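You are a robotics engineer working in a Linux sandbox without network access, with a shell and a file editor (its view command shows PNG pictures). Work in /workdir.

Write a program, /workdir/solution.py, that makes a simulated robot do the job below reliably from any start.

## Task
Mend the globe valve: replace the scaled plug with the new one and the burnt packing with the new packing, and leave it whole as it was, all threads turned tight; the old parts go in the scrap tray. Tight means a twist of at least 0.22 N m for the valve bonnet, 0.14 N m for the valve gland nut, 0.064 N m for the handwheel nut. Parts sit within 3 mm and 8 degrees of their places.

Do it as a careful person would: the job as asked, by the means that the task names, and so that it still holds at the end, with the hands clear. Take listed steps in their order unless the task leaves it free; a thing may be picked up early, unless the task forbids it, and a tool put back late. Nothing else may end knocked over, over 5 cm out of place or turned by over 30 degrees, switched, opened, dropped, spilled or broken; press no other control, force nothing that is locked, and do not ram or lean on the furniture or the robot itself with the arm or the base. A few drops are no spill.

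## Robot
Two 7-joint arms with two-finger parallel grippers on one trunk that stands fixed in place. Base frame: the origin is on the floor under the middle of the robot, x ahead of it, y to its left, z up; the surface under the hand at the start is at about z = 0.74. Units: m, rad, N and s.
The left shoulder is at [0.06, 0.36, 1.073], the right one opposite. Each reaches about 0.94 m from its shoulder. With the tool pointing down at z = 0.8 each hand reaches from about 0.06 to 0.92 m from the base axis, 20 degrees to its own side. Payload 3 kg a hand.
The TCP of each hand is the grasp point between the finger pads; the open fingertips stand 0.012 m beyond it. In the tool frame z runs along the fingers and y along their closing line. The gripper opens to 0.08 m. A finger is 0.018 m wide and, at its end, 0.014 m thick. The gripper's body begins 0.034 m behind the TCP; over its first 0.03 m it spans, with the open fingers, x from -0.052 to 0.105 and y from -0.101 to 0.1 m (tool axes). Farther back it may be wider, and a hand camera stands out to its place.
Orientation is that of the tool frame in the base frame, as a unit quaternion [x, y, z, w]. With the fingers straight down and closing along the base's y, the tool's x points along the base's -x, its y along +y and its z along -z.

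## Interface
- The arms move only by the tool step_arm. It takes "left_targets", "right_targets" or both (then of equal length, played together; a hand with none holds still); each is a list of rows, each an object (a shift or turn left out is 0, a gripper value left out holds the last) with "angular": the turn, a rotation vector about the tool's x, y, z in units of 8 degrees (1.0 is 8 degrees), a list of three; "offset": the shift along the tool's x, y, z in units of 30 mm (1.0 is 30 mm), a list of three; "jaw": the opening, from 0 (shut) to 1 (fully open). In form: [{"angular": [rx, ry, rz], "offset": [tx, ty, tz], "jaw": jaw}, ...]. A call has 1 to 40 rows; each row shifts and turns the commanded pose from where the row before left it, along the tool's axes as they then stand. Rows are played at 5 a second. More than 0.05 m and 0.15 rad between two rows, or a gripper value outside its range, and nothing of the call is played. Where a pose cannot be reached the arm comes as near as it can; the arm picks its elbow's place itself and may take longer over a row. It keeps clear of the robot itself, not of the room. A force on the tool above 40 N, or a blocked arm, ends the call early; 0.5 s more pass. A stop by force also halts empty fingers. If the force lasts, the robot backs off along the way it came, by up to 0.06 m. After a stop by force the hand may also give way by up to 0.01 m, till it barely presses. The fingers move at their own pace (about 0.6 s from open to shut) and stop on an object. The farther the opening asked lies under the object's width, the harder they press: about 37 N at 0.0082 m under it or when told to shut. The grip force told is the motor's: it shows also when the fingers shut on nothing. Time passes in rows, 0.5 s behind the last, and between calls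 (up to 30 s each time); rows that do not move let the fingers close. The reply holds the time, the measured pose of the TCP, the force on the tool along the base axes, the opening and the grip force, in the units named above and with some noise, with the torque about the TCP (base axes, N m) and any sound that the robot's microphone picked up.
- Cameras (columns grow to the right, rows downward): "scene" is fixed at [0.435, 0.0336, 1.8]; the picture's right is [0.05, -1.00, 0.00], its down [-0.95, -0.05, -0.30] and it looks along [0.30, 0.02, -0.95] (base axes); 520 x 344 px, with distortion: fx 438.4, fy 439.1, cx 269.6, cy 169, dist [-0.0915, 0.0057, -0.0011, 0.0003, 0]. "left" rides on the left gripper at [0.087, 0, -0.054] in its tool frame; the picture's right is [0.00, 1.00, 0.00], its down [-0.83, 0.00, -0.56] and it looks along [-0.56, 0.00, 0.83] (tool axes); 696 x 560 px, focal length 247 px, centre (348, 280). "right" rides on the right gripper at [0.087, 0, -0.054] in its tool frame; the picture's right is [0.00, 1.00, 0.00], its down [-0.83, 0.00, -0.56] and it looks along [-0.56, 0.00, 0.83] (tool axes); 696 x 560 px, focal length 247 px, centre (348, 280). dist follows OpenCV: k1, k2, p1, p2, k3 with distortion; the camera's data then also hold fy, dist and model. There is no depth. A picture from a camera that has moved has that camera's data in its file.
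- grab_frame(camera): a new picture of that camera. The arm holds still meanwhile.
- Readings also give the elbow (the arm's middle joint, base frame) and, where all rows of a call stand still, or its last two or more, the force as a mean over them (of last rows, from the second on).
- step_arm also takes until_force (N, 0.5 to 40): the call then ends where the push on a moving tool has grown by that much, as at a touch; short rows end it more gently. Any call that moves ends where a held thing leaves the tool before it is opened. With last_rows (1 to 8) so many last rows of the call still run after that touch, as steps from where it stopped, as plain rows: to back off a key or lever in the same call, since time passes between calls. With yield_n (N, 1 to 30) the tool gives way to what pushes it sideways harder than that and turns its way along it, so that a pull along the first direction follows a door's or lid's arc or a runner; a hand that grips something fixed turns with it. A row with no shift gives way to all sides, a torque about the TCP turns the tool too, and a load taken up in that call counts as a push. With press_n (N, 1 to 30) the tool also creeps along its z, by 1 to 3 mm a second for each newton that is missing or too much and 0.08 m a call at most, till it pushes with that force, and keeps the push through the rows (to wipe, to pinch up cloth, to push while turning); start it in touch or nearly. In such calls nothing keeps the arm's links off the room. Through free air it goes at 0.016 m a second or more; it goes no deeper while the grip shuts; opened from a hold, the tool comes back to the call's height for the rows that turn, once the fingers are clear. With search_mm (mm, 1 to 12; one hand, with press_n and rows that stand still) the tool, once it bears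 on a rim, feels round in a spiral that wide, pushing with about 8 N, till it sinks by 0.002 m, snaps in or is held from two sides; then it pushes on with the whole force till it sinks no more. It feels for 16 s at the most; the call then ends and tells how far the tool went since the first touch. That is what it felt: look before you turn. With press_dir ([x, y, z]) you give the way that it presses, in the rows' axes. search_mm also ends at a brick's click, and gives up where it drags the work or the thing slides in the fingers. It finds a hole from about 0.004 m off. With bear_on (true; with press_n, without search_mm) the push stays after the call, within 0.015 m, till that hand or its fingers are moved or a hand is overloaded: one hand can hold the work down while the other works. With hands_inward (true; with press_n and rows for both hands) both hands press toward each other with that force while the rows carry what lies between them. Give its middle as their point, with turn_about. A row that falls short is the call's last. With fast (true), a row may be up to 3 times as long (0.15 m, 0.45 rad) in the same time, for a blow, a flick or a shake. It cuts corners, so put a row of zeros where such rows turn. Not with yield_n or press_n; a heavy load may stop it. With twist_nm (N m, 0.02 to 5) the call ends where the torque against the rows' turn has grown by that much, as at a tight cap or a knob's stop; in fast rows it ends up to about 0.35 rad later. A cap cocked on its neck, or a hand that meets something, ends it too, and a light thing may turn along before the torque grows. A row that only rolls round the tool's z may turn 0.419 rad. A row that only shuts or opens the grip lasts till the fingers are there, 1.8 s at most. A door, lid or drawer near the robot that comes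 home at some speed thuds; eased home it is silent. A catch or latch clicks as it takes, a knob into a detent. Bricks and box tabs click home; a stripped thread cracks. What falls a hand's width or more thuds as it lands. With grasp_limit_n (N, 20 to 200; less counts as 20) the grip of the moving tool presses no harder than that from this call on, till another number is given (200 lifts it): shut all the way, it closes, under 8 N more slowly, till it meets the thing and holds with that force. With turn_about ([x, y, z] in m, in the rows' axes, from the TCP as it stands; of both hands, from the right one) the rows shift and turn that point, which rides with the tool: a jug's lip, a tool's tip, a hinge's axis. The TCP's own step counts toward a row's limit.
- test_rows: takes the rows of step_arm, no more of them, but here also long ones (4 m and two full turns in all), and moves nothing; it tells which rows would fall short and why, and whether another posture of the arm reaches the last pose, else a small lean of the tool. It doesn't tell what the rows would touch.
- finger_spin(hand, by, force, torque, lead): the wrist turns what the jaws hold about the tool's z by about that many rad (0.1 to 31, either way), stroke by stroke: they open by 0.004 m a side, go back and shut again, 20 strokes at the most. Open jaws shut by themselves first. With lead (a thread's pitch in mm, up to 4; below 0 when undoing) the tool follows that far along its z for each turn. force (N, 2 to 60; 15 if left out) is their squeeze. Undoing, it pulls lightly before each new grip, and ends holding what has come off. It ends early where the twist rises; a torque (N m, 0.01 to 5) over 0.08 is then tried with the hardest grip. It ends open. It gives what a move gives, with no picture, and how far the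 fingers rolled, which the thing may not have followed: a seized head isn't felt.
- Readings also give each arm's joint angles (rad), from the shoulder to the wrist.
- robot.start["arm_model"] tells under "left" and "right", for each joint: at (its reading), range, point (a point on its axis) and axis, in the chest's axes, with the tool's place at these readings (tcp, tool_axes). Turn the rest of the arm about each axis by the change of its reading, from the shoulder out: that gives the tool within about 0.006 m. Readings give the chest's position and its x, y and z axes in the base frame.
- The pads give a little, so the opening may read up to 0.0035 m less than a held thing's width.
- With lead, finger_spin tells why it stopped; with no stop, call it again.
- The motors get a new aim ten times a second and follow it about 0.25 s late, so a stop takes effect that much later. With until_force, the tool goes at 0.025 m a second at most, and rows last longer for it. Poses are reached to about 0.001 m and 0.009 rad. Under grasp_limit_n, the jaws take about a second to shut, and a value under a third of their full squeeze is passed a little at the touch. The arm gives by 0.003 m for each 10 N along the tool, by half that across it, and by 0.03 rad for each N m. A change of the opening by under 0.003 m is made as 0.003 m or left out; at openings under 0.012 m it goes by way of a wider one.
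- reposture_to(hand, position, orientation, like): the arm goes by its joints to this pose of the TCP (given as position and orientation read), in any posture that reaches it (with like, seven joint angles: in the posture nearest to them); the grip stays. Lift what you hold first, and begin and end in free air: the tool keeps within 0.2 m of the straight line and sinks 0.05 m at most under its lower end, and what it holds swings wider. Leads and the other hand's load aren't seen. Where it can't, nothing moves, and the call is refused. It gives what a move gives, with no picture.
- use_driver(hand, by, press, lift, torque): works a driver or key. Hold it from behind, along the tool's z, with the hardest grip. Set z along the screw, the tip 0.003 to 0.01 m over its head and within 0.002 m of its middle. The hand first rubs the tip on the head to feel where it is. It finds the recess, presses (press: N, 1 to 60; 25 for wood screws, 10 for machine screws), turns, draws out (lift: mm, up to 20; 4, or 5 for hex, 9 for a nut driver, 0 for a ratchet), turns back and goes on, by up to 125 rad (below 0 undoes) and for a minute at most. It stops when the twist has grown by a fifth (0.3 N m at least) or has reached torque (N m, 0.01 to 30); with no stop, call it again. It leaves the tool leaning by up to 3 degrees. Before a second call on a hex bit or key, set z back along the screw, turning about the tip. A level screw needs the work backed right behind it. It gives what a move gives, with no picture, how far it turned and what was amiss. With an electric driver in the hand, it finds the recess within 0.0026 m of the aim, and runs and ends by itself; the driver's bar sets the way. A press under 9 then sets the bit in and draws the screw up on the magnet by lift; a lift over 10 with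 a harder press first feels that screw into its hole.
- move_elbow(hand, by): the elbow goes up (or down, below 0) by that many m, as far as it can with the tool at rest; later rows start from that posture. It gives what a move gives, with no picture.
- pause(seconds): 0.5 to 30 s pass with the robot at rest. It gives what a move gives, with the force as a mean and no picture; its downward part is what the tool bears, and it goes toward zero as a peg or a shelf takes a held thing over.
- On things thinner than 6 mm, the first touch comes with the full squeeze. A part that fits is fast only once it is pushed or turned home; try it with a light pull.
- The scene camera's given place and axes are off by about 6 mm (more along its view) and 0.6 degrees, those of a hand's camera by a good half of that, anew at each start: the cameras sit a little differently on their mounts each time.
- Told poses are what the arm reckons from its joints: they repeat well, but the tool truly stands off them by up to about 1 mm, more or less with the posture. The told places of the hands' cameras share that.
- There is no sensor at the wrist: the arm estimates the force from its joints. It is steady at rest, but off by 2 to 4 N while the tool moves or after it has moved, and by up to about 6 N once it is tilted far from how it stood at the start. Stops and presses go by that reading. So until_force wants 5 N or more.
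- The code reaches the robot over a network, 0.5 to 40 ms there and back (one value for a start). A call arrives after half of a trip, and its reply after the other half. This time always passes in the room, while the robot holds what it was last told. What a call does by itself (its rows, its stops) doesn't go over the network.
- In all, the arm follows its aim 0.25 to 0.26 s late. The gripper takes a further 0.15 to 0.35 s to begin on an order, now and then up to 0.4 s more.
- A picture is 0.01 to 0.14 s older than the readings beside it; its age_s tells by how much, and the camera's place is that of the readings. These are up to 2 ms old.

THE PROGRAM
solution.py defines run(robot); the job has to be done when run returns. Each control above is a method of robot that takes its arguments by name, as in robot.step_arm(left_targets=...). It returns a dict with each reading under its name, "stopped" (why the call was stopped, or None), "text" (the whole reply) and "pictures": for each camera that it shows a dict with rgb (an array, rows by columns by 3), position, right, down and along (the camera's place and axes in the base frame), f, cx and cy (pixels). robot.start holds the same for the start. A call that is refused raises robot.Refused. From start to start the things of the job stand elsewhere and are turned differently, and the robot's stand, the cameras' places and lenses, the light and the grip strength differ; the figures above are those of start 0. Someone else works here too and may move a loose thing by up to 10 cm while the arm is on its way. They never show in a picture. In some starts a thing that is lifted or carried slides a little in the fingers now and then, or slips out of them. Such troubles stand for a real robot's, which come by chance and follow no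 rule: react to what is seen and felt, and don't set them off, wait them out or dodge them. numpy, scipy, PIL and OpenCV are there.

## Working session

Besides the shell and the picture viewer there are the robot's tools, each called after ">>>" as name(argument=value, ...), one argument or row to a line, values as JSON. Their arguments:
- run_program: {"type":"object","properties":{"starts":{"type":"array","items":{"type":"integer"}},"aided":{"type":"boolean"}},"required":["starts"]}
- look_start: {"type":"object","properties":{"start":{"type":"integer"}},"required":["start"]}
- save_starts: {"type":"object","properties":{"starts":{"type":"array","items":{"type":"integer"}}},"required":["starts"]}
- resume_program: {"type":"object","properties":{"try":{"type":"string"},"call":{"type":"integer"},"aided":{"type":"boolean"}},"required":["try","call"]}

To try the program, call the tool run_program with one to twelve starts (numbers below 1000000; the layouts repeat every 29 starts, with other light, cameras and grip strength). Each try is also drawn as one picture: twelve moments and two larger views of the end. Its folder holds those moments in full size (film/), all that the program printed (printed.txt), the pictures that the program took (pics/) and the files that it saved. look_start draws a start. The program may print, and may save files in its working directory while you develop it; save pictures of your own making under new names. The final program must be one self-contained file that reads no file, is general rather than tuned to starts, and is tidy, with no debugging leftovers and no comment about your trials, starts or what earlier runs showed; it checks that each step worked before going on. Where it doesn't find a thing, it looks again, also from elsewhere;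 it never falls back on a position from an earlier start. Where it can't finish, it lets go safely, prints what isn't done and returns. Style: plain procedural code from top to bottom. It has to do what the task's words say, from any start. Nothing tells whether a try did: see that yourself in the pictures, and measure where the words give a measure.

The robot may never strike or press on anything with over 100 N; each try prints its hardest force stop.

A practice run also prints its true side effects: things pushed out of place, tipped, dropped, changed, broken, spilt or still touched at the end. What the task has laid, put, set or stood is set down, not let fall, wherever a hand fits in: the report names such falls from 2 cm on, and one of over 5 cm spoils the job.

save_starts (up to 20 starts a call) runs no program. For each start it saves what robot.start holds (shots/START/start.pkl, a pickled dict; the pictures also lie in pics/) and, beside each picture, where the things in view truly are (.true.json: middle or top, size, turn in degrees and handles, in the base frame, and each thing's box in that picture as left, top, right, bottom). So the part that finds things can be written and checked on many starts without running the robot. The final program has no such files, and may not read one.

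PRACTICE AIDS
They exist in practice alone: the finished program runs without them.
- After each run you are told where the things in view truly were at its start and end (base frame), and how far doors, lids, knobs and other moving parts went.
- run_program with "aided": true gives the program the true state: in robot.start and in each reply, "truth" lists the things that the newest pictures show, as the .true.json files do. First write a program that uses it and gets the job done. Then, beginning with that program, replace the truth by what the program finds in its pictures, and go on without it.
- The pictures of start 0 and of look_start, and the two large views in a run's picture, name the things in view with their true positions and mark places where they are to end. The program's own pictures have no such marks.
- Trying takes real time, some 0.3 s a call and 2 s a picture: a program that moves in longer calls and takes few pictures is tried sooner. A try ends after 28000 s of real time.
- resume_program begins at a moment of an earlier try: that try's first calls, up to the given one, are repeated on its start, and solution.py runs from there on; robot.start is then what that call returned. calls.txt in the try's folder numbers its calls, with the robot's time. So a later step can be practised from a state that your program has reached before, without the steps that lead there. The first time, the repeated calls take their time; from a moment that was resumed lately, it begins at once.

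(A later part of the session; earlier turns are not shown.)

```bash
cd /workdir; cat src/c_room.py src/d_see.py src/d_find.py
```

```text
# ---------------------------------------------------------------- room for the hand

def box_points(xs, ys, zs, spacing=0.012):
    grid = [np.linspace(a, b, int(np.ceil(abs(b - a) / spacing)) + 1) for a, b in (xs, ys, zs)]
    return np.stack(np.meshgrid(*grid), -1).reshape(-1, 3)


HAND_BODY = np.vstack([
    box_points((-0.02, 0.02), (-0.10, 0.10), (-0.10, -0.034)),
    box_points((-0.052, -0.028), (-0.03, 0.03), (-0.078, -0.042)),
    box_points((0.074, 0.108), (-0.022, 0.022), (-0.08, -0.047)),
    box_points((0.02, 0.074), (-0.022, 0.022), (-0.08, -0.062)),
    box_points((-0.045, 0.045), (-0.045, 0.045), (-0.26, -0.10), 0.02),
])


def finger_points(opening):
    pad = box_points((-0.009, 0.009), (0, 0.014), (-0.006, FINGERTIP), 0.007)
    bar = box_points((-0.009, 0.009), (0.004, 0.016), (-0.034, -0.006), 0.007)
    bar[:, 1] -= 0.7 * (bar[:, 2] + 0.006)
    finger = np.vstack([pad, bar]) + [0, opening / 2, 0]
    return np.vstack([finger, finger * [1, -1, 1]])


def box_gap(points, middle, yaw, size, top):
    local = (points - [*middle[:2], 0]) @ spin(yaw)
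    beyond = np.column_stack([np.abs(local[:, :2]) - np.array(size) / 2, points[:, 2] - top])
    return np.linalg.norm(np.maximum(beyond, 0), axis=1) + np.minimum(beyond.max(1), 0)


def rod_gap(points, foot, axis, length, radius):
    along = (points - foot) @ axis
    across = np.linalg.norm(points - foot - np.outer(along, axis), axis=1)
    beyond = np.column_stack([across - radius, np.abs(along - length / 2) - length / 2])
    return np.linalg.norm(np.maximum(beyond, 0), axis=1) + np.minimum(beyond.max(1), 0)


def clutter_gap(points):
    """Distance from the flat things on the table, such as the board and the tray."""
    corner, distances = scene['bare']
    across = sample(distances, (points - corner)[:, 1::-1] / MAP_CELL)
    return np.hypot(across, np.maximum(points[:, 2] - TABLE - 0.022, 0))


def gap(points, skip=None):
    """Distance of each point from the valve, the leaflet and the loose parts."""
    valve, yaw = scene['valve'], scene['valve yaw']
    gaps = [box_gap(points, valve, yaw, (0.09, 0.14), TABLE + 0.018),
            box_gap(points, valve, yaw, (0.076, 0.116), TABLE + 0.071),
            rod_gap(points, valve, UP, BODY_TOP, 0.025)]
    gaps += [rod_gap(points, valve + UP * z, UP, PARTS[name]['tall'], PARTS[name]['wide'] / 2)
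             for name, z in fitted.items()]
    gaps += [rod_gap(points, part['foot'], part['axes'][:, 2], PARTS[name]['tall'], PARTS[name]['wide'] / 2)
             for name, part in loose.items() if name != skip]
    if 'leaflet' in scene:
        middle, yaw = scene['leaflet']
        local = (points - middle) @ spin(yaw)
        gaps.append(np.maximum(0.38 * local[:, 2] - 0.92 * local[:, 0], np.abs(local[:, 1]) - LEAFLET_WIDTH / 2))
    return np.min(gaps, 0)


def room(pose, opening, skip=None):
    """How much room the hand has at a pose and on its way down to it."""
    axes = axes_of(pose)
    body = HAND_BODY @ axes.T + pose[:3]
    fingers = finger_points(opening) @ axes.T + pose[:3]
    return min(body[:, 2].min() - TABLE + 0.004, gap(body).min(), clutter_gap(body).min(),
               gap(fingers, skip).min() + 0.004, gap(np.vstack([body, fingers]) + UP * 0.06, skip).min() + 0.004)


def free_spot(hands, margin=0.06):
    """A bare place in front of the valve that these hands reach."""
    valve = scene['valve']
    spots = box_points((-0.29, -0.13), (-0.3, 0.3), (0, 0), 0.01) + valve
    space = np.minimum(gap(spots), clutter_gap(spots))
    cost = np.linalg.norm(spots - valve, axis=1) + 10 * np.maximum(margin - space, 0)
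    for hand in hands:
        away = np.linalg.norm(spots[:, :2] - link['shoulder'][hand][:2], axis=1)
        cost += 0.3 * np.abs(away - 0.5) + 20 * np.maximum(away - 0.72, 0) + 20 * np.maximum(0.36 - away, 0)
    return spots[np.argmin(cost)]


# ---------------------------------------------------------------- pictures

def view_of(picture, camera, point, axes):
    """A picture taken with the tool at this pose: the camera's place and maps of the colours and edges."""
    colours = cv2.GaussianBlur(picture['rgb'].astype(np.float32), (0, 0), 0.7) / camera['white']
    dx, dy = (cv2.Sobel(np.sqrt(colours + 0.05), cv2.CV_32F, *order, scale=0.125) for order in ((1, 0), (0, 1)))
    edges = np.dstack([(dx * dx - dy * dy).mean(2), (2 * dx * dy).mean(2), (dx * dx + dy * dy).mean(2)])
    grain = cv2.GaussianBlur(edges[..., :2] / (edges[..., 2:] + FAINT ** 2), (0, 0), 0.6)
    logs = np.log(colours + 0.02)
    hues = np.dstack([logs.mean(2), logs[..., 0] - logs[..., 1], logs[..., 1] - logs[..., 2]])
    return dict(eye=point + axes @ camera['place'], axes=axes @ camera['axes'], focal=picture['f'],
                centre=np.array([picture['cx'], picture['cy']]) - 0.5, hues=hues, edges=edges, grain=grain,
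                clear=np.ones(colours.shape[:2], np.float32))


def project(view, points):
    local = (points - view['eye']) @ view['axes']
    return view['centre'] + view['focal'] * local[..., :2] / np.maximum(local[..., 2:], 1e-3)


def sample(image, pixels, method=cv2.INTER_LINEAR):
    """Values of an image at an array of pixels with one or two leading axes."""
    if pixels.ndim == 2:
        return sample(image, pixels[None], method)[0]
    return cv2.remap(image, np.asarray(pixels, np.float32), None, method)


def blank_out(view, points):
    hull = cv2.convexHull(np.clip(project(view, points), -3000, 3000).astype(np.int32))
    cv2.fillConvexPoly(view['clear'], hull, 0)


def look(hand):
    """A new view from a hand, with the parts of it that the hands hide left out."""
    call('pause', seconds=0.5)
    view = view_of(call('grab_frame', camera=hand)['pictures'][hand], cameras[hand], *tool(hand))
    for which in {hand, link['holding'] or hand}:
        (point, axes), fingers = tool(which), finger_points(reading(which, 'opening'))
        for side in (-1, 1):
            for piece in (fingers[:, 2] >= -0.006, fingers[:, 2] <= -0.006):
                blank_out(view, point + fingers[piece & (side * fingers[:, 1] > 0)] @ axes.T)
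        blank_out(view, point + box_points((-0.03, 0.03), (-0.1, 0.1), (-0.08, -0.03)) @ axes.T)
    return view


def likeness(hues, colour):
    """How near some hues come to a colour, from 0 to 1."""
    mean, spread = np.float32(COLOURS[colour])
    return np.exp(-0.5 * (((hues - mean) / spread) ** 2).sum(-1))


# ---------------------------------------------------------------- fitting outlines to edges

def dashes(corners, spacing=0.0012):
    """An outline is a set of short dashes, each given by its two ends. These run along a path."""
    paths = [np.linspace(a, b, int(np.linalg.norm(np.subtract(b, a)) / spacing) + 2)
             for a, b in zip(corners, corners[1:])]
    return np.vstack([np.stack([path[:-1], path[1:]], 1) for path in paths])


def ring(radius, z, spacing=0.0012):
    angles = np.linspace(0, TURN, int(TURN * radius / spacing) + 8)
    path = np.column_stack([radius * np.cos(angles), radius * np.sin(angles), np.full(len(angles), z)])
    return np.stack([path[:-1], path[1:]], 1)


def unhidden(sections, outline, eye):
    """The dashes that a turned shape does not hide from the eye."""
    solid = np.zeros((800, 140), np.uint8)
    for section in sections:
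        cv2.fillPoly(solid, [np.round(4000 * section).astype(np.int32)], 1)
    solid = cv2.erode(solid, np.ones((3, 3), np.uint8))
    middle = outline.mean(1)
    way = (eye - middle) / np.linalg.norm(eye - middle, axis=1, keepdims=True)
    rays = middle[:, None] + way[:, None] * np.arange(0.001, 0.09, 0.001)[:, None]
    places = 4000 * np.dstack([np.hypot(rays[..., 0], rays[..., 1]), rays[..., 2]])
    return outline[~sample(solid, places, cv2.INTER_NEAREST).any(1)]


def turned_outline(sections, eye):
    """The rims and the sides of a turned shape as seen from a point in its own frame."""
    outline = [ring(radius, z) for section in sections for radius, z in section if radius > 0]
    toward, away = np.arctan2(eye[1], eye[0]), np.hypot(eye[0], eye[1])
    for section in sections:
        for (r0, z0), (r1, z1) in zip(section, section[1:]):
            if z1 > z0 + 0.002:
                cosine = (r0 + (r1 - r0) / (z1 - z0) * (eye[2] - z0)) / max(away, 1e-6)
                for angle in toward + np.array([-1, 1]) * np.arccos(cosine) if abs(cosine) < 1 else []:
                    outline.append(dashes([r0 * heading(angle) + UP * z0, r1 * heading(angle) + UP * z1]))
    return unhidden(sections, np.vstack(outline), eye)


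def normals_of(pixels):
    """Unit normals of projected dashes, and their doubled angles as the edge maps hold them."""
    angle = np.arctan2(*(pixels[:, 0] - pixels[:, 1]).T * [[-1], [1]])
    return np.column_stack([np.cos(angle), np.sin(angle)]), np.column_stack([np.cos(2 * angle), np.sin(2 * angle)])


def match(view, outline, shifts):
    """How well an outline lies on edges of the picture, from -1 to 1, for each of some shifts."""
    doubled = normals_of(project(view, outline + shifts.mean(0)))[1]
    middles, moves = (np.float32(points @ view['axes']).T for points in (outline.mean(1) - view['eye'], shifts))
    x, y, depth = middles[:, None] + moves[..., None]
    scale = np.float32(view['focal']) / np.maximum(depth, 1e-3)
    pixels = cv2.merge([x * scale + float(view['centre'][0]), y * scale + float(view['centre'][1])])
    clear = sample(view['clear'], pixels)
    agreement = (sample(view['grain'], pixels) * clear[..., None]).reshape(len(shifts), -1) @ doubled.ravel()
    return agreement / np.maximum(clear.sum(1), 0.6 * len(outline))


def snap(view, pixels, reach):
    """For each projected dash, the best edge across it: its pixel, the normal and a weight."""
    middle, (normal, doubled) = pixels.mean(1), normals_of(pixels)
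    steps = np.arange(-reach, reach + 0.1, 0.25)
    edges = sample(view['edges'], middle[:, None] + steps[:, None] * normal[:, None], cv2.INTER_CUBIC)
    strength = (edges[..., :2] * doubled[:, None]).sum(2).clip(0)
    inner = strength[:, 1:-1]
    worth = (inner >= strength[:, :-2]) * (inner > strength[:, 2:]) * inner / (inner + 4 * FAINT ** 2)
    best = (worth * np.exp(-(steps[1:-1] / reach) ** 2)).argmax(1)
    weight = worth[np.arange(len(best)), best] * sample(view['clear'], middle)
    return middle + steps[1:-1][best, None] * normal, normal, weight


def settle(view, pixels_of, guess, spread):
    """Adjusts some values, each free by about its spread, till the outline lies on the edges."""
    values = guess = np.array(guess, float)
    for reach in (3.5, 2.5, 1.75, 1.75):
        target, normal, weight = snap(view, pixels_of(values), reach)

        def errors(trial):
            misses = ((pixels_of(trial).mean(1) - target) * normal).sum(1)
            return np.append(weight * misses / (1 + misses ** 2) ** 0.25, 2 * (trial - guess) / spread)
        values = least_squares(errors, values, x_scale=spread, diff_step=None, max_nfev=8).x
    return values


def grid(reach, spacing, height=0.0):
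    return box_points((-reach, reach), (-reach, reach), (-height, height), spacing)


def pad_outline(opening):
    """The straight edges of the two black pads, in the tool's frame."""
    pad = np.vstack([dashes(np.array(path) / 1000 + PAD_SHIFT, 0.0007) for path in (
        [(9, 1.8, 12), (9, 9.38, 12), (9, 9.38, -2.4)],
        [(7, 7.96, -3.39), (-7.44, 7.96, -3.39), (-7.44, -0.24, -3.39), (-7.44, -0.24, 1.6)])]) + [0, opening / 2, 0]
    return np.vstack([pad, pad * [1, -1, 1]])


def calibrate(hand):
    """Finds how the camera really sits on the hand from where it sees the pads. False if it can't make them out."""
    picture = call('grab_frame', camera=hand)['pictures'][hand]
    point, axes = tool(hand)
    camera = {'place': axes.T @ (picture['position'] - point),
              'axes': axes.T @ np.column_stack([picture['right'], picture['down'], picture['along']]),
              'white': np.median(picture['rgb'][:280].reshape(-1, 3), 0).astype(np.float32)}
    view = view_of(picture, camera, np.zeros(3), np.eye(3))
    pads, shifts = pad_outline(reading(hand, 'opening')), grid(0.013, 0.001, 0.013)
    scores = np.concatenate([match(view, pads[::2], some) for some in np.array_split(shifts, 4)])

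    def roll(values):
        return Rotation.from_rotvec(values[3] * camera['axes'][:, 2]).as_matrix()
    values = settle(view, lambda trial: project(view, pads @ roll(trial).T + trial[:3]),
                    [*shifts[scores.argmax()], 0], np.full(4, 0.01))
    camera.update(place=roll(values).T @ (camera['place'] - values[:3]), axes=roll(values).T @ camera['axes'])
    if scores.max() > 0.6:
        cameras[hand] = camera
    return hand in cameras


# ---------------------------------------------------------------- finding things

def sections_of(heights):
    """The half sections of some parts that stand on one axis at these heights, in metres."""
    return [np.array(SECTIONS[name]) / 1000 + [0, z] for name, z in heights.items()]


def shape(name, bonnet_at=0.0):
    """The sections of a part that is off the valve; the spindle keeps its bonnet."""
    return sections_of({name: 0.0, 'bonnet': bonnet_at} if name == 'spindle' else {name: 0.0})


def underside(name, axis):
    """How far a part reaches below its foot when its axis points this way."""
    radius, z = np.vstack(shape(name)).T
    return (radius * np.hypot(axis[0], axis[1]) - z * axis[2]).max()


def middle_of(name, foot, axes):
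    return foot + axes[:, 2] * PARTS[name]['tall'] / 2


def level_map(middle, reach):
    """A square of points, level with and round a point, as rows along x and columns along y."""
    steps = np.arange(-reach, reach, MAP_CELL)
    return middle + np.dstack(np.meshgrid(steps, steps, [0.0], indexing='ij'))


def candidates(views, colour, middle, reach, size):
    """Places level with a point where the views agree on a patch of a colour, the likeliest first."""
    points, total, weight = level_map(middle, reach), 0, 0
    for view in views:
        pixels = project(view, points)
        seen = sample(view['clear'], pixels) * (0.2 / np.linalg.norm(points - view['eye'], axis=2)) ** 2
        busy = cv2.GaussianBlur(np.linalg.norm(view['grain'], axis=2), (0, 0), 2) if size < 0.01 else 1
        total, weight = total + seen * sample(likeness(view['hues'], colour) * busy, pixels), weight + seen
    near, round_about = (cv2.GaussianBlur(total / (weight + 0.1), (0, 0), k * size / MAP_CELL) for k in (1, 3))
    worth = near - 1.5 * round_about
    peaks = (worth == cv2.dilate(worth, np.ones((13, 13)))) & (worth > 0.01)
    return points[peaks][np.argsort(-worth[peaks])]


def best_views(views, point, count):
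    """The views that show a point from nearest and are least hidden round it."""
    def worth(view):
        clear = sample(view['clear'], project(view, point + grid(0.015, 0.005)))
        return clear.mean() / np.linalg.norm(view['eye'] - point)
    return sorted(views, key=worth)[-count:]


def scan(views, outlines, shifts):
    """The best match over some shifts, and that shift; each view has its own outline."""
    scores = [match(view, outline, shifts) for view, outline in zip(views, outlines)]
    scores = (np.mean(scores, 0) + np.max(scores, 0)) / 2
    return scores.max(), shifts[scores.argmax()]


def fit_rigid(views, outline, middle, shifts, yaws):
    """The match, place and yaw of an outline of straight edges."""
    best = (-1, middle, 0.0)
    for yaw in yaws:
        score, shift = scan(views, [outline @ spin(yaw).T + middle] * len(views), shifts)
        best = max(best, (score, middle + shift, yaw), key=lambda fit: fit[0])
    return best


def rectangle(x, y, z, spacing=0.003):
    return dashes([(-x, -y, z), (x, -y, z), (x, y, z), (-x, y, z), (-x, -y, z)], spacing)


def find_tray(views, middle, reach):
    rim = rectangle(*(TRAY_SIZE / 2 - 0.001), 0.021, 0.005)
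    shifts, yaws = grid(0.024, 0.002), np.radians(np.arange(0, 180, 3))
    fits = [fit_rigid(best_views(views, point, 2), rim, point - UP * 0.01, shifts, yaws)
            for point in candidates(views, 'yellow', middle + UP * 0.01, reach, 0.03)[:3]]
    score, middle, yaw = max(fits, key=lambda fit: fit[0], default=(0, None, None))
    if score > 0.3:
        scene['tray'] = middle, yaw
    return score > 0.3


def in_tray(point):
    middle, yaw = scene['tray']
    return (np.abs((point - middle) @ spin(yaw))[:2] < TRAY_SIZE / 2).all()


def find_leaflet(views):
    half = LEAFLET_WIDTH / 2
    corners = [(0.06, -half, 0.15), (0, -half, 0.001), (0, half, 0.001), (0.06, half, 0.15)]
    ahead, yaws = box_points((0.06, 0.35), (0, 0), (0, 0), 0.001), np.radians(np.arange(-25, 25, 0.5))
    score, middle, yaw = fit_rigid(views, dashes(corners[1:3], 0.006), scene['valve'], ahead, yaws)
    aside = np.outer(np.arange(-0.2, 0.2, 0.002), heading(yaw + np.pi / 2))
    if score > 0.3:
        scene['leaflet'] = fit_rigid(views, dashes(corners, 0.006), middle, aside, [yaw])[1:]


def map_table(views):
    """Notes for each place on the table how far it is from anything that is not bare table."""
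    points = level_map(scene['valve'], 0.6)
    bare = np.max([sample(likeness(view['hues'], 'table') * view['clear'], project(view, points))
                   for view in views], 0)
    bare = cv2.medianBlur((bare > 0.25).astype(np.uint8), 11)
    scene['bare'] = points[0, 0], MAP_CELL * cv2.distanceTransform(bare, cv2.DIST_L2, 5)


def fit_valve(views, foot, shifts):
    """The best match and shift of the valve as it is built up now, or with a lost part still on it; and the outline."""
    fits = []
    for extra in [{}] + [standing(name, rest_height(name)) for name in lost if name in PARTS]:
        sections = sections_of({'body': 0.0, **fitted, **extra})
        outlines = [turned_outline(sections, view['eye'] - foot) + foot for view in views]
        fits.append((*scan(views, [outline[::2] for outline in outlines], shifts), outlines[0]))
    return max(fits, key=lambda fit: fit[0])


def find_valve(views, middle, reach):
    """Looks for the valve, built up as far as it now is, within a reach of a point."""
    fits = [(0, middle)]
    for point in candidates(views, 'copper', middle + UP * 0.06, reach, 0.015)[:3]:
        foot = point - UP * 0.06
        score, shift, _ = fit_valve(views, foot, grid(0.04, 0.0012))
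        fits.append((score, foot + shift))
    score, foot = max(fits, key=lambda fit: fit[0])
    if score > 0.3:
        scene['valve'] = foot
        see_valve_yaw(views)
    return score > 0.3


def see_valve_yaw(views):
    clamps = np.vstack([rectangle(0.026, 0.0058, 0.065) + [0, y, 0] for y in (-0.0438, 0.0438)])
    outline = np.vstack([clamps, rectangle(0.044, 0.0695, 0.018)])
    score, _, yaw = fit_rigid(views, outline, scene['valve'], grid(0.002, 0.001), np.radians(np.arange(-90, 90)))
    if score > 0.3:
        scene['valve yaw'] = yaw


def see_valve(hand):
    """Finds the valve's axis afresh and returns the view."""
    view, foot = look(hand), scene['valve']
    score, shift, outline = fit_valve([view], foot, grid(0.008, 0.0007))
    if score < 0.3:
        if not find_valve([view], foot, 0.16):
            lost['valve'] = foot
        raise Setback('the valve is not where it was')
    shift = settle(view, lambda trial: project(view, outline + trial), shift, np.array([0.003, 0.003, 0.0001]))
    scene['valve'] = foot + shift * [1, 1, 0]
    return view


def tint(view, name, outline, foot, axis):
    """How well the picture just inside an outline has a part's colour, from 0 to 1."""
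    points = outline.mean(1) - foot
    points = foot + 0.85 * points + 0.15 * np.outer(points @ axis, axis)
    return min(likeness(sample(view['hues'], project(view, points)), PARTS[name]['colour']).mean() / 0.25, 1)


def height_on_valve(view, name):
    """The height at which the view shows a part on the valve, or None. The spindle is known by its bonnet."""
    valve, rest, fits = scene['valve'], rest_height(name), [(0.3, None)]
    shown = 'bonnet' if name == 'spindle' else name
    others = sections_of({'body': 0.0, **fitted})
    for z in np.arange(rest - 0.003, min(rest + 0.05, SPINDLE_TIP + 0.004), 0.0007):
        outline = turned_outline(sections_of({shown: standing(name, z)[shown]}), view['eye'] - valve)
        outline = unhidden(others, outline, view['eye'] - valve) + valve
        if len(outline):
            fits.append((scan([view], [outline], grid(0.0015, 0.0005))[0] * tint(view, shown, outline, valve, UP), z))
    return max(fits, key=lambda fit: fit[0])[1]


def resting(name, point, tilt, toward):
    """Foot and axes of a part that rests over a point of a floor, with its axis tilted toward a heading."""
    axes = spin(toward) @ Rotation.from_rotvec([0, tilt, 0]).as_matrix()
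    return point - axes[:, 2] * [1, 1, 0] * PARTS[name]['tall'] / 2 + UP * underside(name, axes[:, 2]), axes


def part_outline(view, name, foot, axes):
    """The outline of a loose part in its own frame."""
    return turned_outline(shape(name), (view['eye'] - foot) @ axes)


def stances(name):
    """The tilts and headings in which a part may come to rest."""
    headings = np.arange(0, np.pi if name in REVERSIBLE else TURN, np.pi / 12)
    tilts = np.radians([80, 98] if 'plug' in name else [] if name in ('wheel', 'washer') else [90])
    flipped = [(np.pi, 0.0)] if name in ('wheel', 'gland') else []
    return [(0.0, 0.0)] + flipped + [(tilt, toward) for tilt in tilts for toward in headings]


def fit_loose(views, name, point, reach):
    """The best match of a part in any stance round a point, with the point under it, its tilt and heading."""
    point, fits = np.array([*point[:2], TABLE + 0.0045]), []
    shifts = grid(reach, 1.7 * np.linalg.norm(views[-1]['eye'] - point) / views[-1]['focal'])
    shifts = np.vstack([shifts - UP * 0.0045, shifts + UP * 0.0045])
    for tilt, toward in stances(name):
        foot, axes = resting(name, point, tilt, toward)
        outlines = [part_outline(view, name, foot, axes) @ axes.T + foot for view in views]
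        score, shift = scan(views, [outline[::2] for outline in outlines], shifts)
        score *= max(tint(view, name, outline + shift, foot + shift, axes[:, 2])
                     for view, outline in zip(views, outlines))
        fits.append((score - 0.03 * (tilt > 0), point + shift, tilt, toward))
        if fits[0][0] > 0.6:
            break
    return max(fits, key=lambda fit: fit[0])


def likely_places(views, name, middle, reach, count):
    """Fits of a part at the patches of its colour, the best first."""
    level = np.array([*middle[:2], TABLE + 0.003 + min(PARTS[name]['tall'] / 2, 0.015)])
    points = candidates(views, PARTS[name]['colour'], level, reach, min(PARTS[name]['wide'] / 3, 0.009))
    points = [point for point in points[:60] if gap(point[None], name)[0] > 0.002
              and min(distance(hand, point) for hand in SIDE) < 0.95]
    fits = [fit_loose(best_views(views, point, 2), name, point, 0.01 + PARTS[name]['tall'] / 6)
            for point in points[:count]]
    return sorted(fits, key=lambda fit: -fit[0])


def see_loose(view, name, near):
    """Finds a loose part exactly in a close view, at or about a point. False if it is not there."""
    fit, enough = fit_loose([view], name, near, 0.014), 0.33 if PARTS[name]['tall'] > 0.04 else 0.5
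    if fit[0] < enough + 0.1:
        fit = max([fit, *likely_places([view], name, near, 0.13, 4)], key=lambda fit: fit[0])
    score, point, tilt, toward = fit
    if score < enough:
        return False
    outline = part_outline(view, name, *resting(name, point, tilt, toward))

    def pixels_of(values):
        foot, axes = resting(name, values[:3], *values[3:])
        return project(view, outline @ axes.T + foot)
    play = 0.15 if 0 < tilt < np.pi else 0.0001
    values = settle(view, pixels_of, [*point, tilt, toward], np.array([0.01, 0.01, 0.01, play, play]))
    floor = FLOORS['tray' if in_tray(values[:3]) else 'board' if values[2] > TABLE + 0.006 else 'table']
    values[:3] += (values[:3] - view['eye']) * (floor - values[2]) / (values[2] - view['eye'][2])
    values = settle(view, pixels_of, values, np.array([0.01, 0.01, 0.0001, play, play]))
    foot, axes = resting(name, values[:3], *values[3:])
    if name == 'wheel':
        axes = spin(spoke_yaw(view, foot + axes[:, 2] * 0.005) - values[4]) @ axes
    forget(name)
    loose[name] = {'foot': foot, 'axes': axes, 'floor': floor}
    return True


def spoke_yaw(view, middle):
    """The yaw of the handwheel's four spokes."""
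    angles = np.radians(np.arange(360))
    rays = np.column_stack([np.cos(angles), np.sin(angles), 0 * angles])
    points = middle + UP * 0.0015 + rays * np.linspace(0.016, 0.019, 4)[:, None, None]
    red = likeness(sample(view['hues'], project(view, points)), 'red').mean(0)
    return np.angle(red @ np.exp(4j * angles)) / 4


def see_held(hand, view):
    """Finds how the held part sits in the fingers, since it may have slid or swung between the pads."""
    grip, (point, axes) = held[hand], tool(hand)
    name, pivot = grip['name'], np.array([0, 0, 0.005])
    outline = turned_outline(shape(name, -BONNET_HANG), ((view['eye'] - point) @ axes - grip['foot']) @ grip['axes'])

    def seat_of(values):
        turn = Rotation.from_rotvec([0, values[2], 0]).as_matrix()
        return pivot + turn @ (grip['foot'] - pivot) + [values[0], 0, values[1]], turn @ grip['axes']

    def placed(values):
        foot, inside = seat_of(values)
        return (outline @ inside.T + foot) @ axes.T + point
    slides, fits = box_points((-0.006, 0.006), (0, 0), (-0.006, 0.012), 0.0006), []
    for swing in np.radians(np.arange(-24, 25, 4)):
        scores = match(view, placed([0, 0, swing]), slides @ axes.T)
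        scores -= 0.14 * (np.abs(slides[:, 0]) > 0.0001) + 0.001 / PARTS[name]['tall'] * (swing != 0)
        fits.append((scores.max(), [*slides[scores.argmax(), ::2], swing]))
    score, values = max(fits, key=lambda fit: fit[0])
    if score > 0.3:
        spread = np.array([0.0002, 0.003, 0.5 * PARTS[name]['tall']])
        values = settle(view, lambda trial: project(view, placed(trial)), values, spread)
        grip['foot'], grip['axes'] = seat_of(values)
```

```bash
cd /workdir; cat src/d_search.py src/e_handle.py
```

```text
# ---------------------------------------------------------------- looking about

def look_from(hand, point, yaw=0.0):
    """A view with the open hand upright at a point, or as near to it as the arm reaches."""
    point = point - max(distance(hand, point) - 0.75, 0) * heading(bearing(hand, point))
    travel(hand, make_pose(point, yaw), 0.08)
    return look(hand)


def look_at(point):
    """A view of a place on the table from as low as there is room for."""
    hand = min(SIDE, key=lambda hand: distance(hand, point))
    yaw = bearing(hand, point)
    over = np.array([*point[:2], TABLE]) - max(distance(hand, point) - 0.75, 0.02) * heading(yaw)
    heights = [z for z in (0.08, 0.11, 0.15) if room(make_pose(over + UP * z, yaw), 0.08) > 0.025]
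    return look_from(hand, over + UP * min(heights, default=0.24), yaw)


def look_round(turn=0.0):
    """Views of the table on both sides of the valve and in front of it."""
    return [look_from(hand, scene['valve'] + [x, y, 0.25], turn * SIDE[hand]) for hand, x, y in (
        ('left', -0.2, 0.3), ('left', -0.02, 0.33), ('left', -0.05, 0.12), ('left', -0.25, 0.05),
        ('right', -0.2, -0.2), ('right', -0.03, -0.2))]


def search_valve():
    """Looks for the valve with both hands, from one place after another."""
    for ahead, aside in ((0.46, -0.14), (0.40, -0.26), (0.55, -0.05)):
        views = []
        for hand in SIDE:
            point = link['shoulder'][hand] + [ahead, aside * SIDE[hand], -0.03]
            travel(hand, make_pose(point, 0.0), 0.08)
            if hand in cameras or calibrate(hand):
                views.append(look(hand))
        if len(views) == 2 and find_valve(views, np.array([0.65, 0, TABLE]), 0.35):
            lost.pop('valve', None)
            return
    raise Setback('the valve is not to be seen')


def search_tray():
    for turn in (0.0, 0.4):
        if find_tray(look_round(turn), scene['valve'], 0.55):
            lost.pop('tray', None)
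            return
    raise Setback('the scrap tray is not to be seen')


def search_on_valve(name):
    """Looks from two sides whether a part is on the valve, and notes its height there."""
    hand = valve_hands()[0]
    for turn in (0.0, -0.7):
        view = over_valve(hand, SPINDLE_TIP + 0.03, bearing(hand, scene['valve']) + turn * SIDE[hand], 0.08)
        height = height_on_valve(view, name)
        if height is not None:
            note_fitted(name, height)
            return True
    return False


def search_in(views, name):
    """Takes a close look at each place where some views may show a part."""
    for score, point, _, _ in likely_places(views, name, scene['valve'], 0.55, 8)[:4]:
        if score > 0.25 and see_loose(look_at(point), name, point):
            return True
    return False


def search(name):
    """Looks for something that is lost: on the valve, round where it was last, then all over the table."""
    if name in ('valve', 'tray'):
        return search_valve() if name == 'valve' else search_tray()
    last = lost[name]
    found = (np.linalg.norm((last - scene['valve'])[:2]) < 0.03 and search_on_valve(name)
             or see_loose(look_at(last), name, last)
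             or any(search_in(look_round(turn), name) for turn in (0.0, 0.4)))
    if not found:
        print(f'The {name} is nowhere to be seen.')
        del lost[name]


def survey():
    """Finds the valve, the tray, the leaflet, the bare parts of the table and the two spares."""
    search_valve()
    views = look_round()
    find_valve(best_views(views, scene['valve'] + UP * 0.1, 3), scene['valve'], 0.05)
    map_table(views)
    find_leaflet(views)
    if not find_tray(views, scene['valve'], 0.55):
        search_tray()
    for name in ('new plug', 'new packing'):
        if not search_in(views, name) and not search_in(look_round(0.4), name):
            raise Setback(f'the {name} is not to be seen')


# ---------------------------------------------------------------- picking up and setting down

def clearing(name):
    """The opening with which the fingers pass round a part."""
    return min(PARTS[name]['jaws'] + 0.018, 0.08)


def close_on(hand, name, foot, axes):
    """Shuts the fingers and notes how the part sits in them."""
    width = set_jaws(hand, 0)
    point, tool_axes = tool(hand)
    foot, axes = tool_axes.T @ (foot - point), tool_axes.T @ axes
    if abs(width - width_across(name, axes[:, 2])) > 0.004:
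        set_jaws(hand, width_across(name, axes[:, 2]) + 0.018)
        lose(name, point)
        raise Setback(f'the fingers shut to {1000 * width:.1f} mm, which is not the {name}')
    if name in REVERSIBLE and axes[2, 2] > 0:
        foot, axes = foot + axes[:, 2] * PARTS[name]['tall'], axes * [1, -1, -1]
    if abs(axes[1, 2]) < 0.7:
        axes = Rotation.from_rotvec(swing(axes[:, 2], axes[:, 2] * [1, 0, 1])).as_matrix() @ axes
    foot[1] -= middle_of(name, foot, axes)[1]
    forget(name)
    held[hand] = {'name': name, 'foot': foot, 'axes': axes, 'width': width}


def width_across(name, axis):
    """How wide a part is between the pads, given its axis in the tool's frame."""
    return PARTS[name]['tall' if abs(axis[1]) > 0.7 else 'jaws']


def standing_tilt(axis):
    """The tilt of the tool at which a part stands upright, given its axis in the tool's frame."""
    return np.pi / 2 if abs(axis[1]) > 0.7 else np.arctan2(-axis[0], -axis[2])


def held_foot(hand):
    point, axes = tool(hand)
    return point + axes @ held[hand]['foot']


def let_go(hand):
    grip = held.pop(hand)
    set_jaws(hand, grip['width'] + 0.018)


def carrying_pose(hand, foot, yaw):
    """The pose with this yaw that has the held part upright on that foot."""
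    pose = make_pose(foot, yaw, standing_tilt(held[hand]['axes'][:, 2]))
    return shifted(pose, -axes_of(pose) @ held[hand]['foot'])


def wrist_in_reach(hand, pose):
    fingers = axes_of(pose)[:, 2]
    wrist = pose[:3] - 0.207 * fingers - link['shoulder'][hand]
    along = wrist @ fingers
    return np.hypot(np.sqrt(wrist @ wrist - along ** 2) - 0.088, along) < REACH - 0.08


def awkwardness(hand, pose, opening, skip=None):
    """What a pose near the table costs; without end where the hand has no room or the arm no reach."""
    if not wrist_in_reach(hand, pose) or not wrist_in_reach(hand, at_height(pose, TRAVEL)):
        return np.inf
    space, ahead = room(pose, opening, skip), bearing(hand, pose[:3])
    fingers = axes_of(pose)[:, 2]
    inward = np.hypot(*fingers[:2]) - fingers @ heading(ahead)
    return 0.2 * abs(pose[3] - ahead) + inward - 60 * min(space, 0.025) if space > 0.004 else np.inf


def first_reachable(hand, choices):
    """Of choices that begin with a cost and a pose, the cheapest that the arm can get to from above."""
    for choice in sorted(choices, key=lambda choice: choice[0])[:12]:
        if choice[0] < np.inf:
            go_home(OTHER[hand])
            high = max(aim[hand][2], TRAVEL)
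            if reachable(hand, at_height(aim[hand], high), at_height(choice[1], TRAVEL), choice[1]):
                return choice
    return None


def lowest_finger(pose):
    """How far the fingertips reach below the TCP."""
    return -(finger_points(0) @ axes_of(pose).T)[:, 2].min()


def grasp_point(name, yaw):
    """The point of a loose part that the pads should cover: near its top if it is long, else its middle."""
    part, size = loose[name], PARTS[name]
    axis = part['axes'][:, 2]
    near_top = size['tall'] > 0.02 and axis[2] > -0.7 and abs(axis @ heading(yaw + np.pi / 2)) < 0.7
    return part['foot'] + axis * (size['grip'] - 0.004 if near_top else size['tall'] / 2)


def grasp_pose(name, yaw, tilt):
    pose = make_pose(grasp_point(name, yaw), yaw, tilt)
    pose = shifted(pose, -0.004 * axes_of(pose)[:, 2])
    return at_height(pose, max(pose[2], loose[name]['floor'] + lowest_finger(pose) + 0.001))


def grasp_choices(hand, name):
    """Ways to take a loose part, in three ranks: straight from above, fit to stand it up with, and any other."""
    part, ranks = loose[name], ([], [], [])
    axis, middle = part['axes'][:, 2], mid_yaw(hand, part['foot'])
    yaws = middle + np.radians(np.arange(-150, 151, 15))
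    if abs(axis[2]) < 0.7:
        yaws = middle + wrap(np.arctan2(axis[1], axis[0]) + np.arange(4) * np.pi / 2 - middle)
    for yaw in yaws[np.abs(yaws - middle) < 2.7]:
        for tilt in np.radians([0, 9, 18, 26, -9, -18, -27, -38, -48]):
            pose = grasp_pose(name, yaw, tilt)
            inside = axis @ axes_of(pose)
            needed = standing_tilt(-inside if name in REVERSIBLE and inside[2] > 0 else inside)
            cost = awkwardness(hand, pose, width_across(name, inside) + 0.018, name)
            cost += 3 * sum(abs(wrap(yaw - bad, np.pi)) < 0.6 for bad in scene['blocked'].get(name, []))
            rank = 0 if abs(needed) < 0.05 else 1 if -1.33 < needed < 0.82 else 2
            ranks[rank].append((cost + 2 * abs(needed if rank == 1 else tilt), pose, yaw, tilt))
    return ranks


def pick_up(hand, name, yaw, tilt):
    """Takes a loose part in a way that was planned for how it was last seen."""
    pose, before = grasp_pose(name, yaw, tilt), loose[name]
    opening = width_across(name, before['axes'][:, 2] @ axes_of(pose)) + 0.018
    middle = middle_of(name, before['foot'], before['axes'])
    travel(hand, shifted(pose, UP * (0.05 + 0.06 * max(tilt, 0))), opening)
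    if not see_loose(look(hand), name, middle):
        lose(name, middle)
        raise Setback(f'the {name} is not where it was')
    part = loose[name]
    old_axis, axis = before['axes'][:, 2], part['axes'][:, 2]
    alike = abs(old_axis @ axis) if name in REVERSIBLE else old_axis @ axis
    if alike < 0.9 or np.linalg.norm(middle_of(name, part['foot'], part['axes']) - middle) > 0.015:
        raise Setback(f'the {name} has moved')
    if abs(axis[2]) < 0.7:
        yaw += wrap(np.arctan2(axis[1], axis[0]) - yaw, np.pi / 2)
    pose = grasp_pose(name, yaw, tilt)
    glide(hand, shifted(pose, UP * 0.02))
    on_floor = pose[2] - lowest_finger(pose) < part['floor'] + 0.002
    if feel(hand, shifted(pose, -UP * 0.004 * on_floor), step=0.002 if on_floor else 0.004):
        if tool(hand)[0][2] - lowest_finger(pose) > grasp_point(name, yaw)[2] + 0.0005:
            scene['blocked'].setdefault(name, []).append(yaw)
            raise Setback(f'something is in the way of the fingers at the {name}')
        move(hand, shifted(aim[hand], UP * 0.0012))
    close_on(hand, name, part['foot'], part['axes'])
    glide(hand, shifted(aim[hand], UP * 0.03))


def placing_pose(hand, spot, yaw, tilt):
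    """The pose in which the held part is over a spot and either it or a fingertip touches down."""
    grip, pose = held[hand], make_pose(spot, yaw, tilt)
    foot, axes = axes_of(pose) @ grip['foot'], axes_of(pose) @ grip['axes']
    depth = max(underside(grip['name'], axes[:, 2]) - foot[2], lowest_finger(pose))
    return shifted(pose, UP * depth - middle_of(grip['name'], foot, axes) * [1, 1, 0])


def placing_tilts(hand):
    """Tilts of the tool for standing the held part, then for laying it; a squat part settles by itself."""
    upright = standing_tilt(held[hand]['axes'][:, 2])
    slacks = np.radians([0, 8, 15, 22] if PARTS[held[hand]['name']]['tall'] < 0.035 else [0])
    goals = (upright, upright - np.copysign(np.pi / 2, upright))
    return [goal - np.clip(goal, -slack, slack) for goal in goals for slack in slacks]


def placing_choices(hand, spot, tilt):
    """Ways to set the held part down; one that will lie should have its foot pointing away from the arm."""
    choices, away = [], heading(bearing(hand, spot) + 0.7 * SIDE[hand])
    for yaw in mid_yaw(hand, spot) + np.radians(np.arange(-150, 151, 15)):
        pose = placing_pose(hand, spot, yaw, tilt)
        pointing = axes_of(pose) @ held[hand]['axes'][:, 2] @ away
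        choices.append((awkwardness(hand, pose, held[hand]['width'] + 0.018) + pointing, pose, yaw))
    return choices


def set_down(hand, spot, view=None):
    """Sets the held part on a spot of the table or the tray, upright if that can be done."""
    name = held[hand]['name']
    see_held(hand, view or look(hand))
    for tilt in placing_tilts(hand):
        choice = first_reachable(hand, placing_choices(hand, spot, tilt))
        if choice:
            break
    else:
        raise Setback(f'there is no way to set the {name} down')
    pose = choice[1]
    travel(hand, shifted(pose, UP * (0.018 + BONNET_HANG * (name == 'spindle'))))
    feel(hand, shifted(pose, -UP * 0.008))
    let_go(hand)
    lose(name, spot)
    glide(hand, shifted(aim[hand], UP * (0.05 + 0.06 * max(tilt, 0))))
    if not see_loose(look(hand), name, spot):
        raise Setback(f'the {name} is not where it was set down')


def plan_grasp(name, hands):
    """The best hand, yaw and tilt for a loose part that is wanted upright in one of some hands."""
    nearest = sorted(SIDE, key=lambda hand: distance(hand, loose[name]['foot']))
    ranks = {hand: grasp_choices(hand, name) for hand in SIDE}
    for hand, rank in [(hand, 0) for hand in hands] + [(hand, rank) for rank in range(3) for hand in nearest]:
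        choice = first_reachable(hand, ranks[hand][rank])
        if choice:
            return hand, *choice[2:]
    lose(name, loose[name]['foot'])
    raise Setback(f'there is no way to take hold of the {name}')


def fetch(name, hands, upright=True):
    """Gets a loose part into one of these hands, by way of a nearer spot if it has to be taken anew."""
    if name not in loose:
        lose(name, scene['valve'])
        raise Setback(f'the {name} has not been found')
    for _ in range(5):
        hand, yaw, tilt = plan_grasp(name, hands)
        pick_up(hand, name, yaw, tilt)
        if hand in hands and (not upright or abs(standing_tilt(held[hand]['axes'][:, 2])) < 0.05):
            return hand
        set_down(hand, free_spot({hand, hands[0]}))
    raise Setback(f'the {name} does not come to stand')


def make_safe():
    """Lifts the hands clear, lets go of the wheel and sets down whatever is held."""
    for hand in SIDE:
        if hand != link['holding'] and hand not in link['home']:
            if hand not in held and reading(hand, 'finger_force') > 5:
                set_jaws(hand, reading(hand, 'opening') + 0.018)
            rise(hand)
    release_wheel()
    for hand in list(held):
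        set_down(hand, free_spot([hand]))
```

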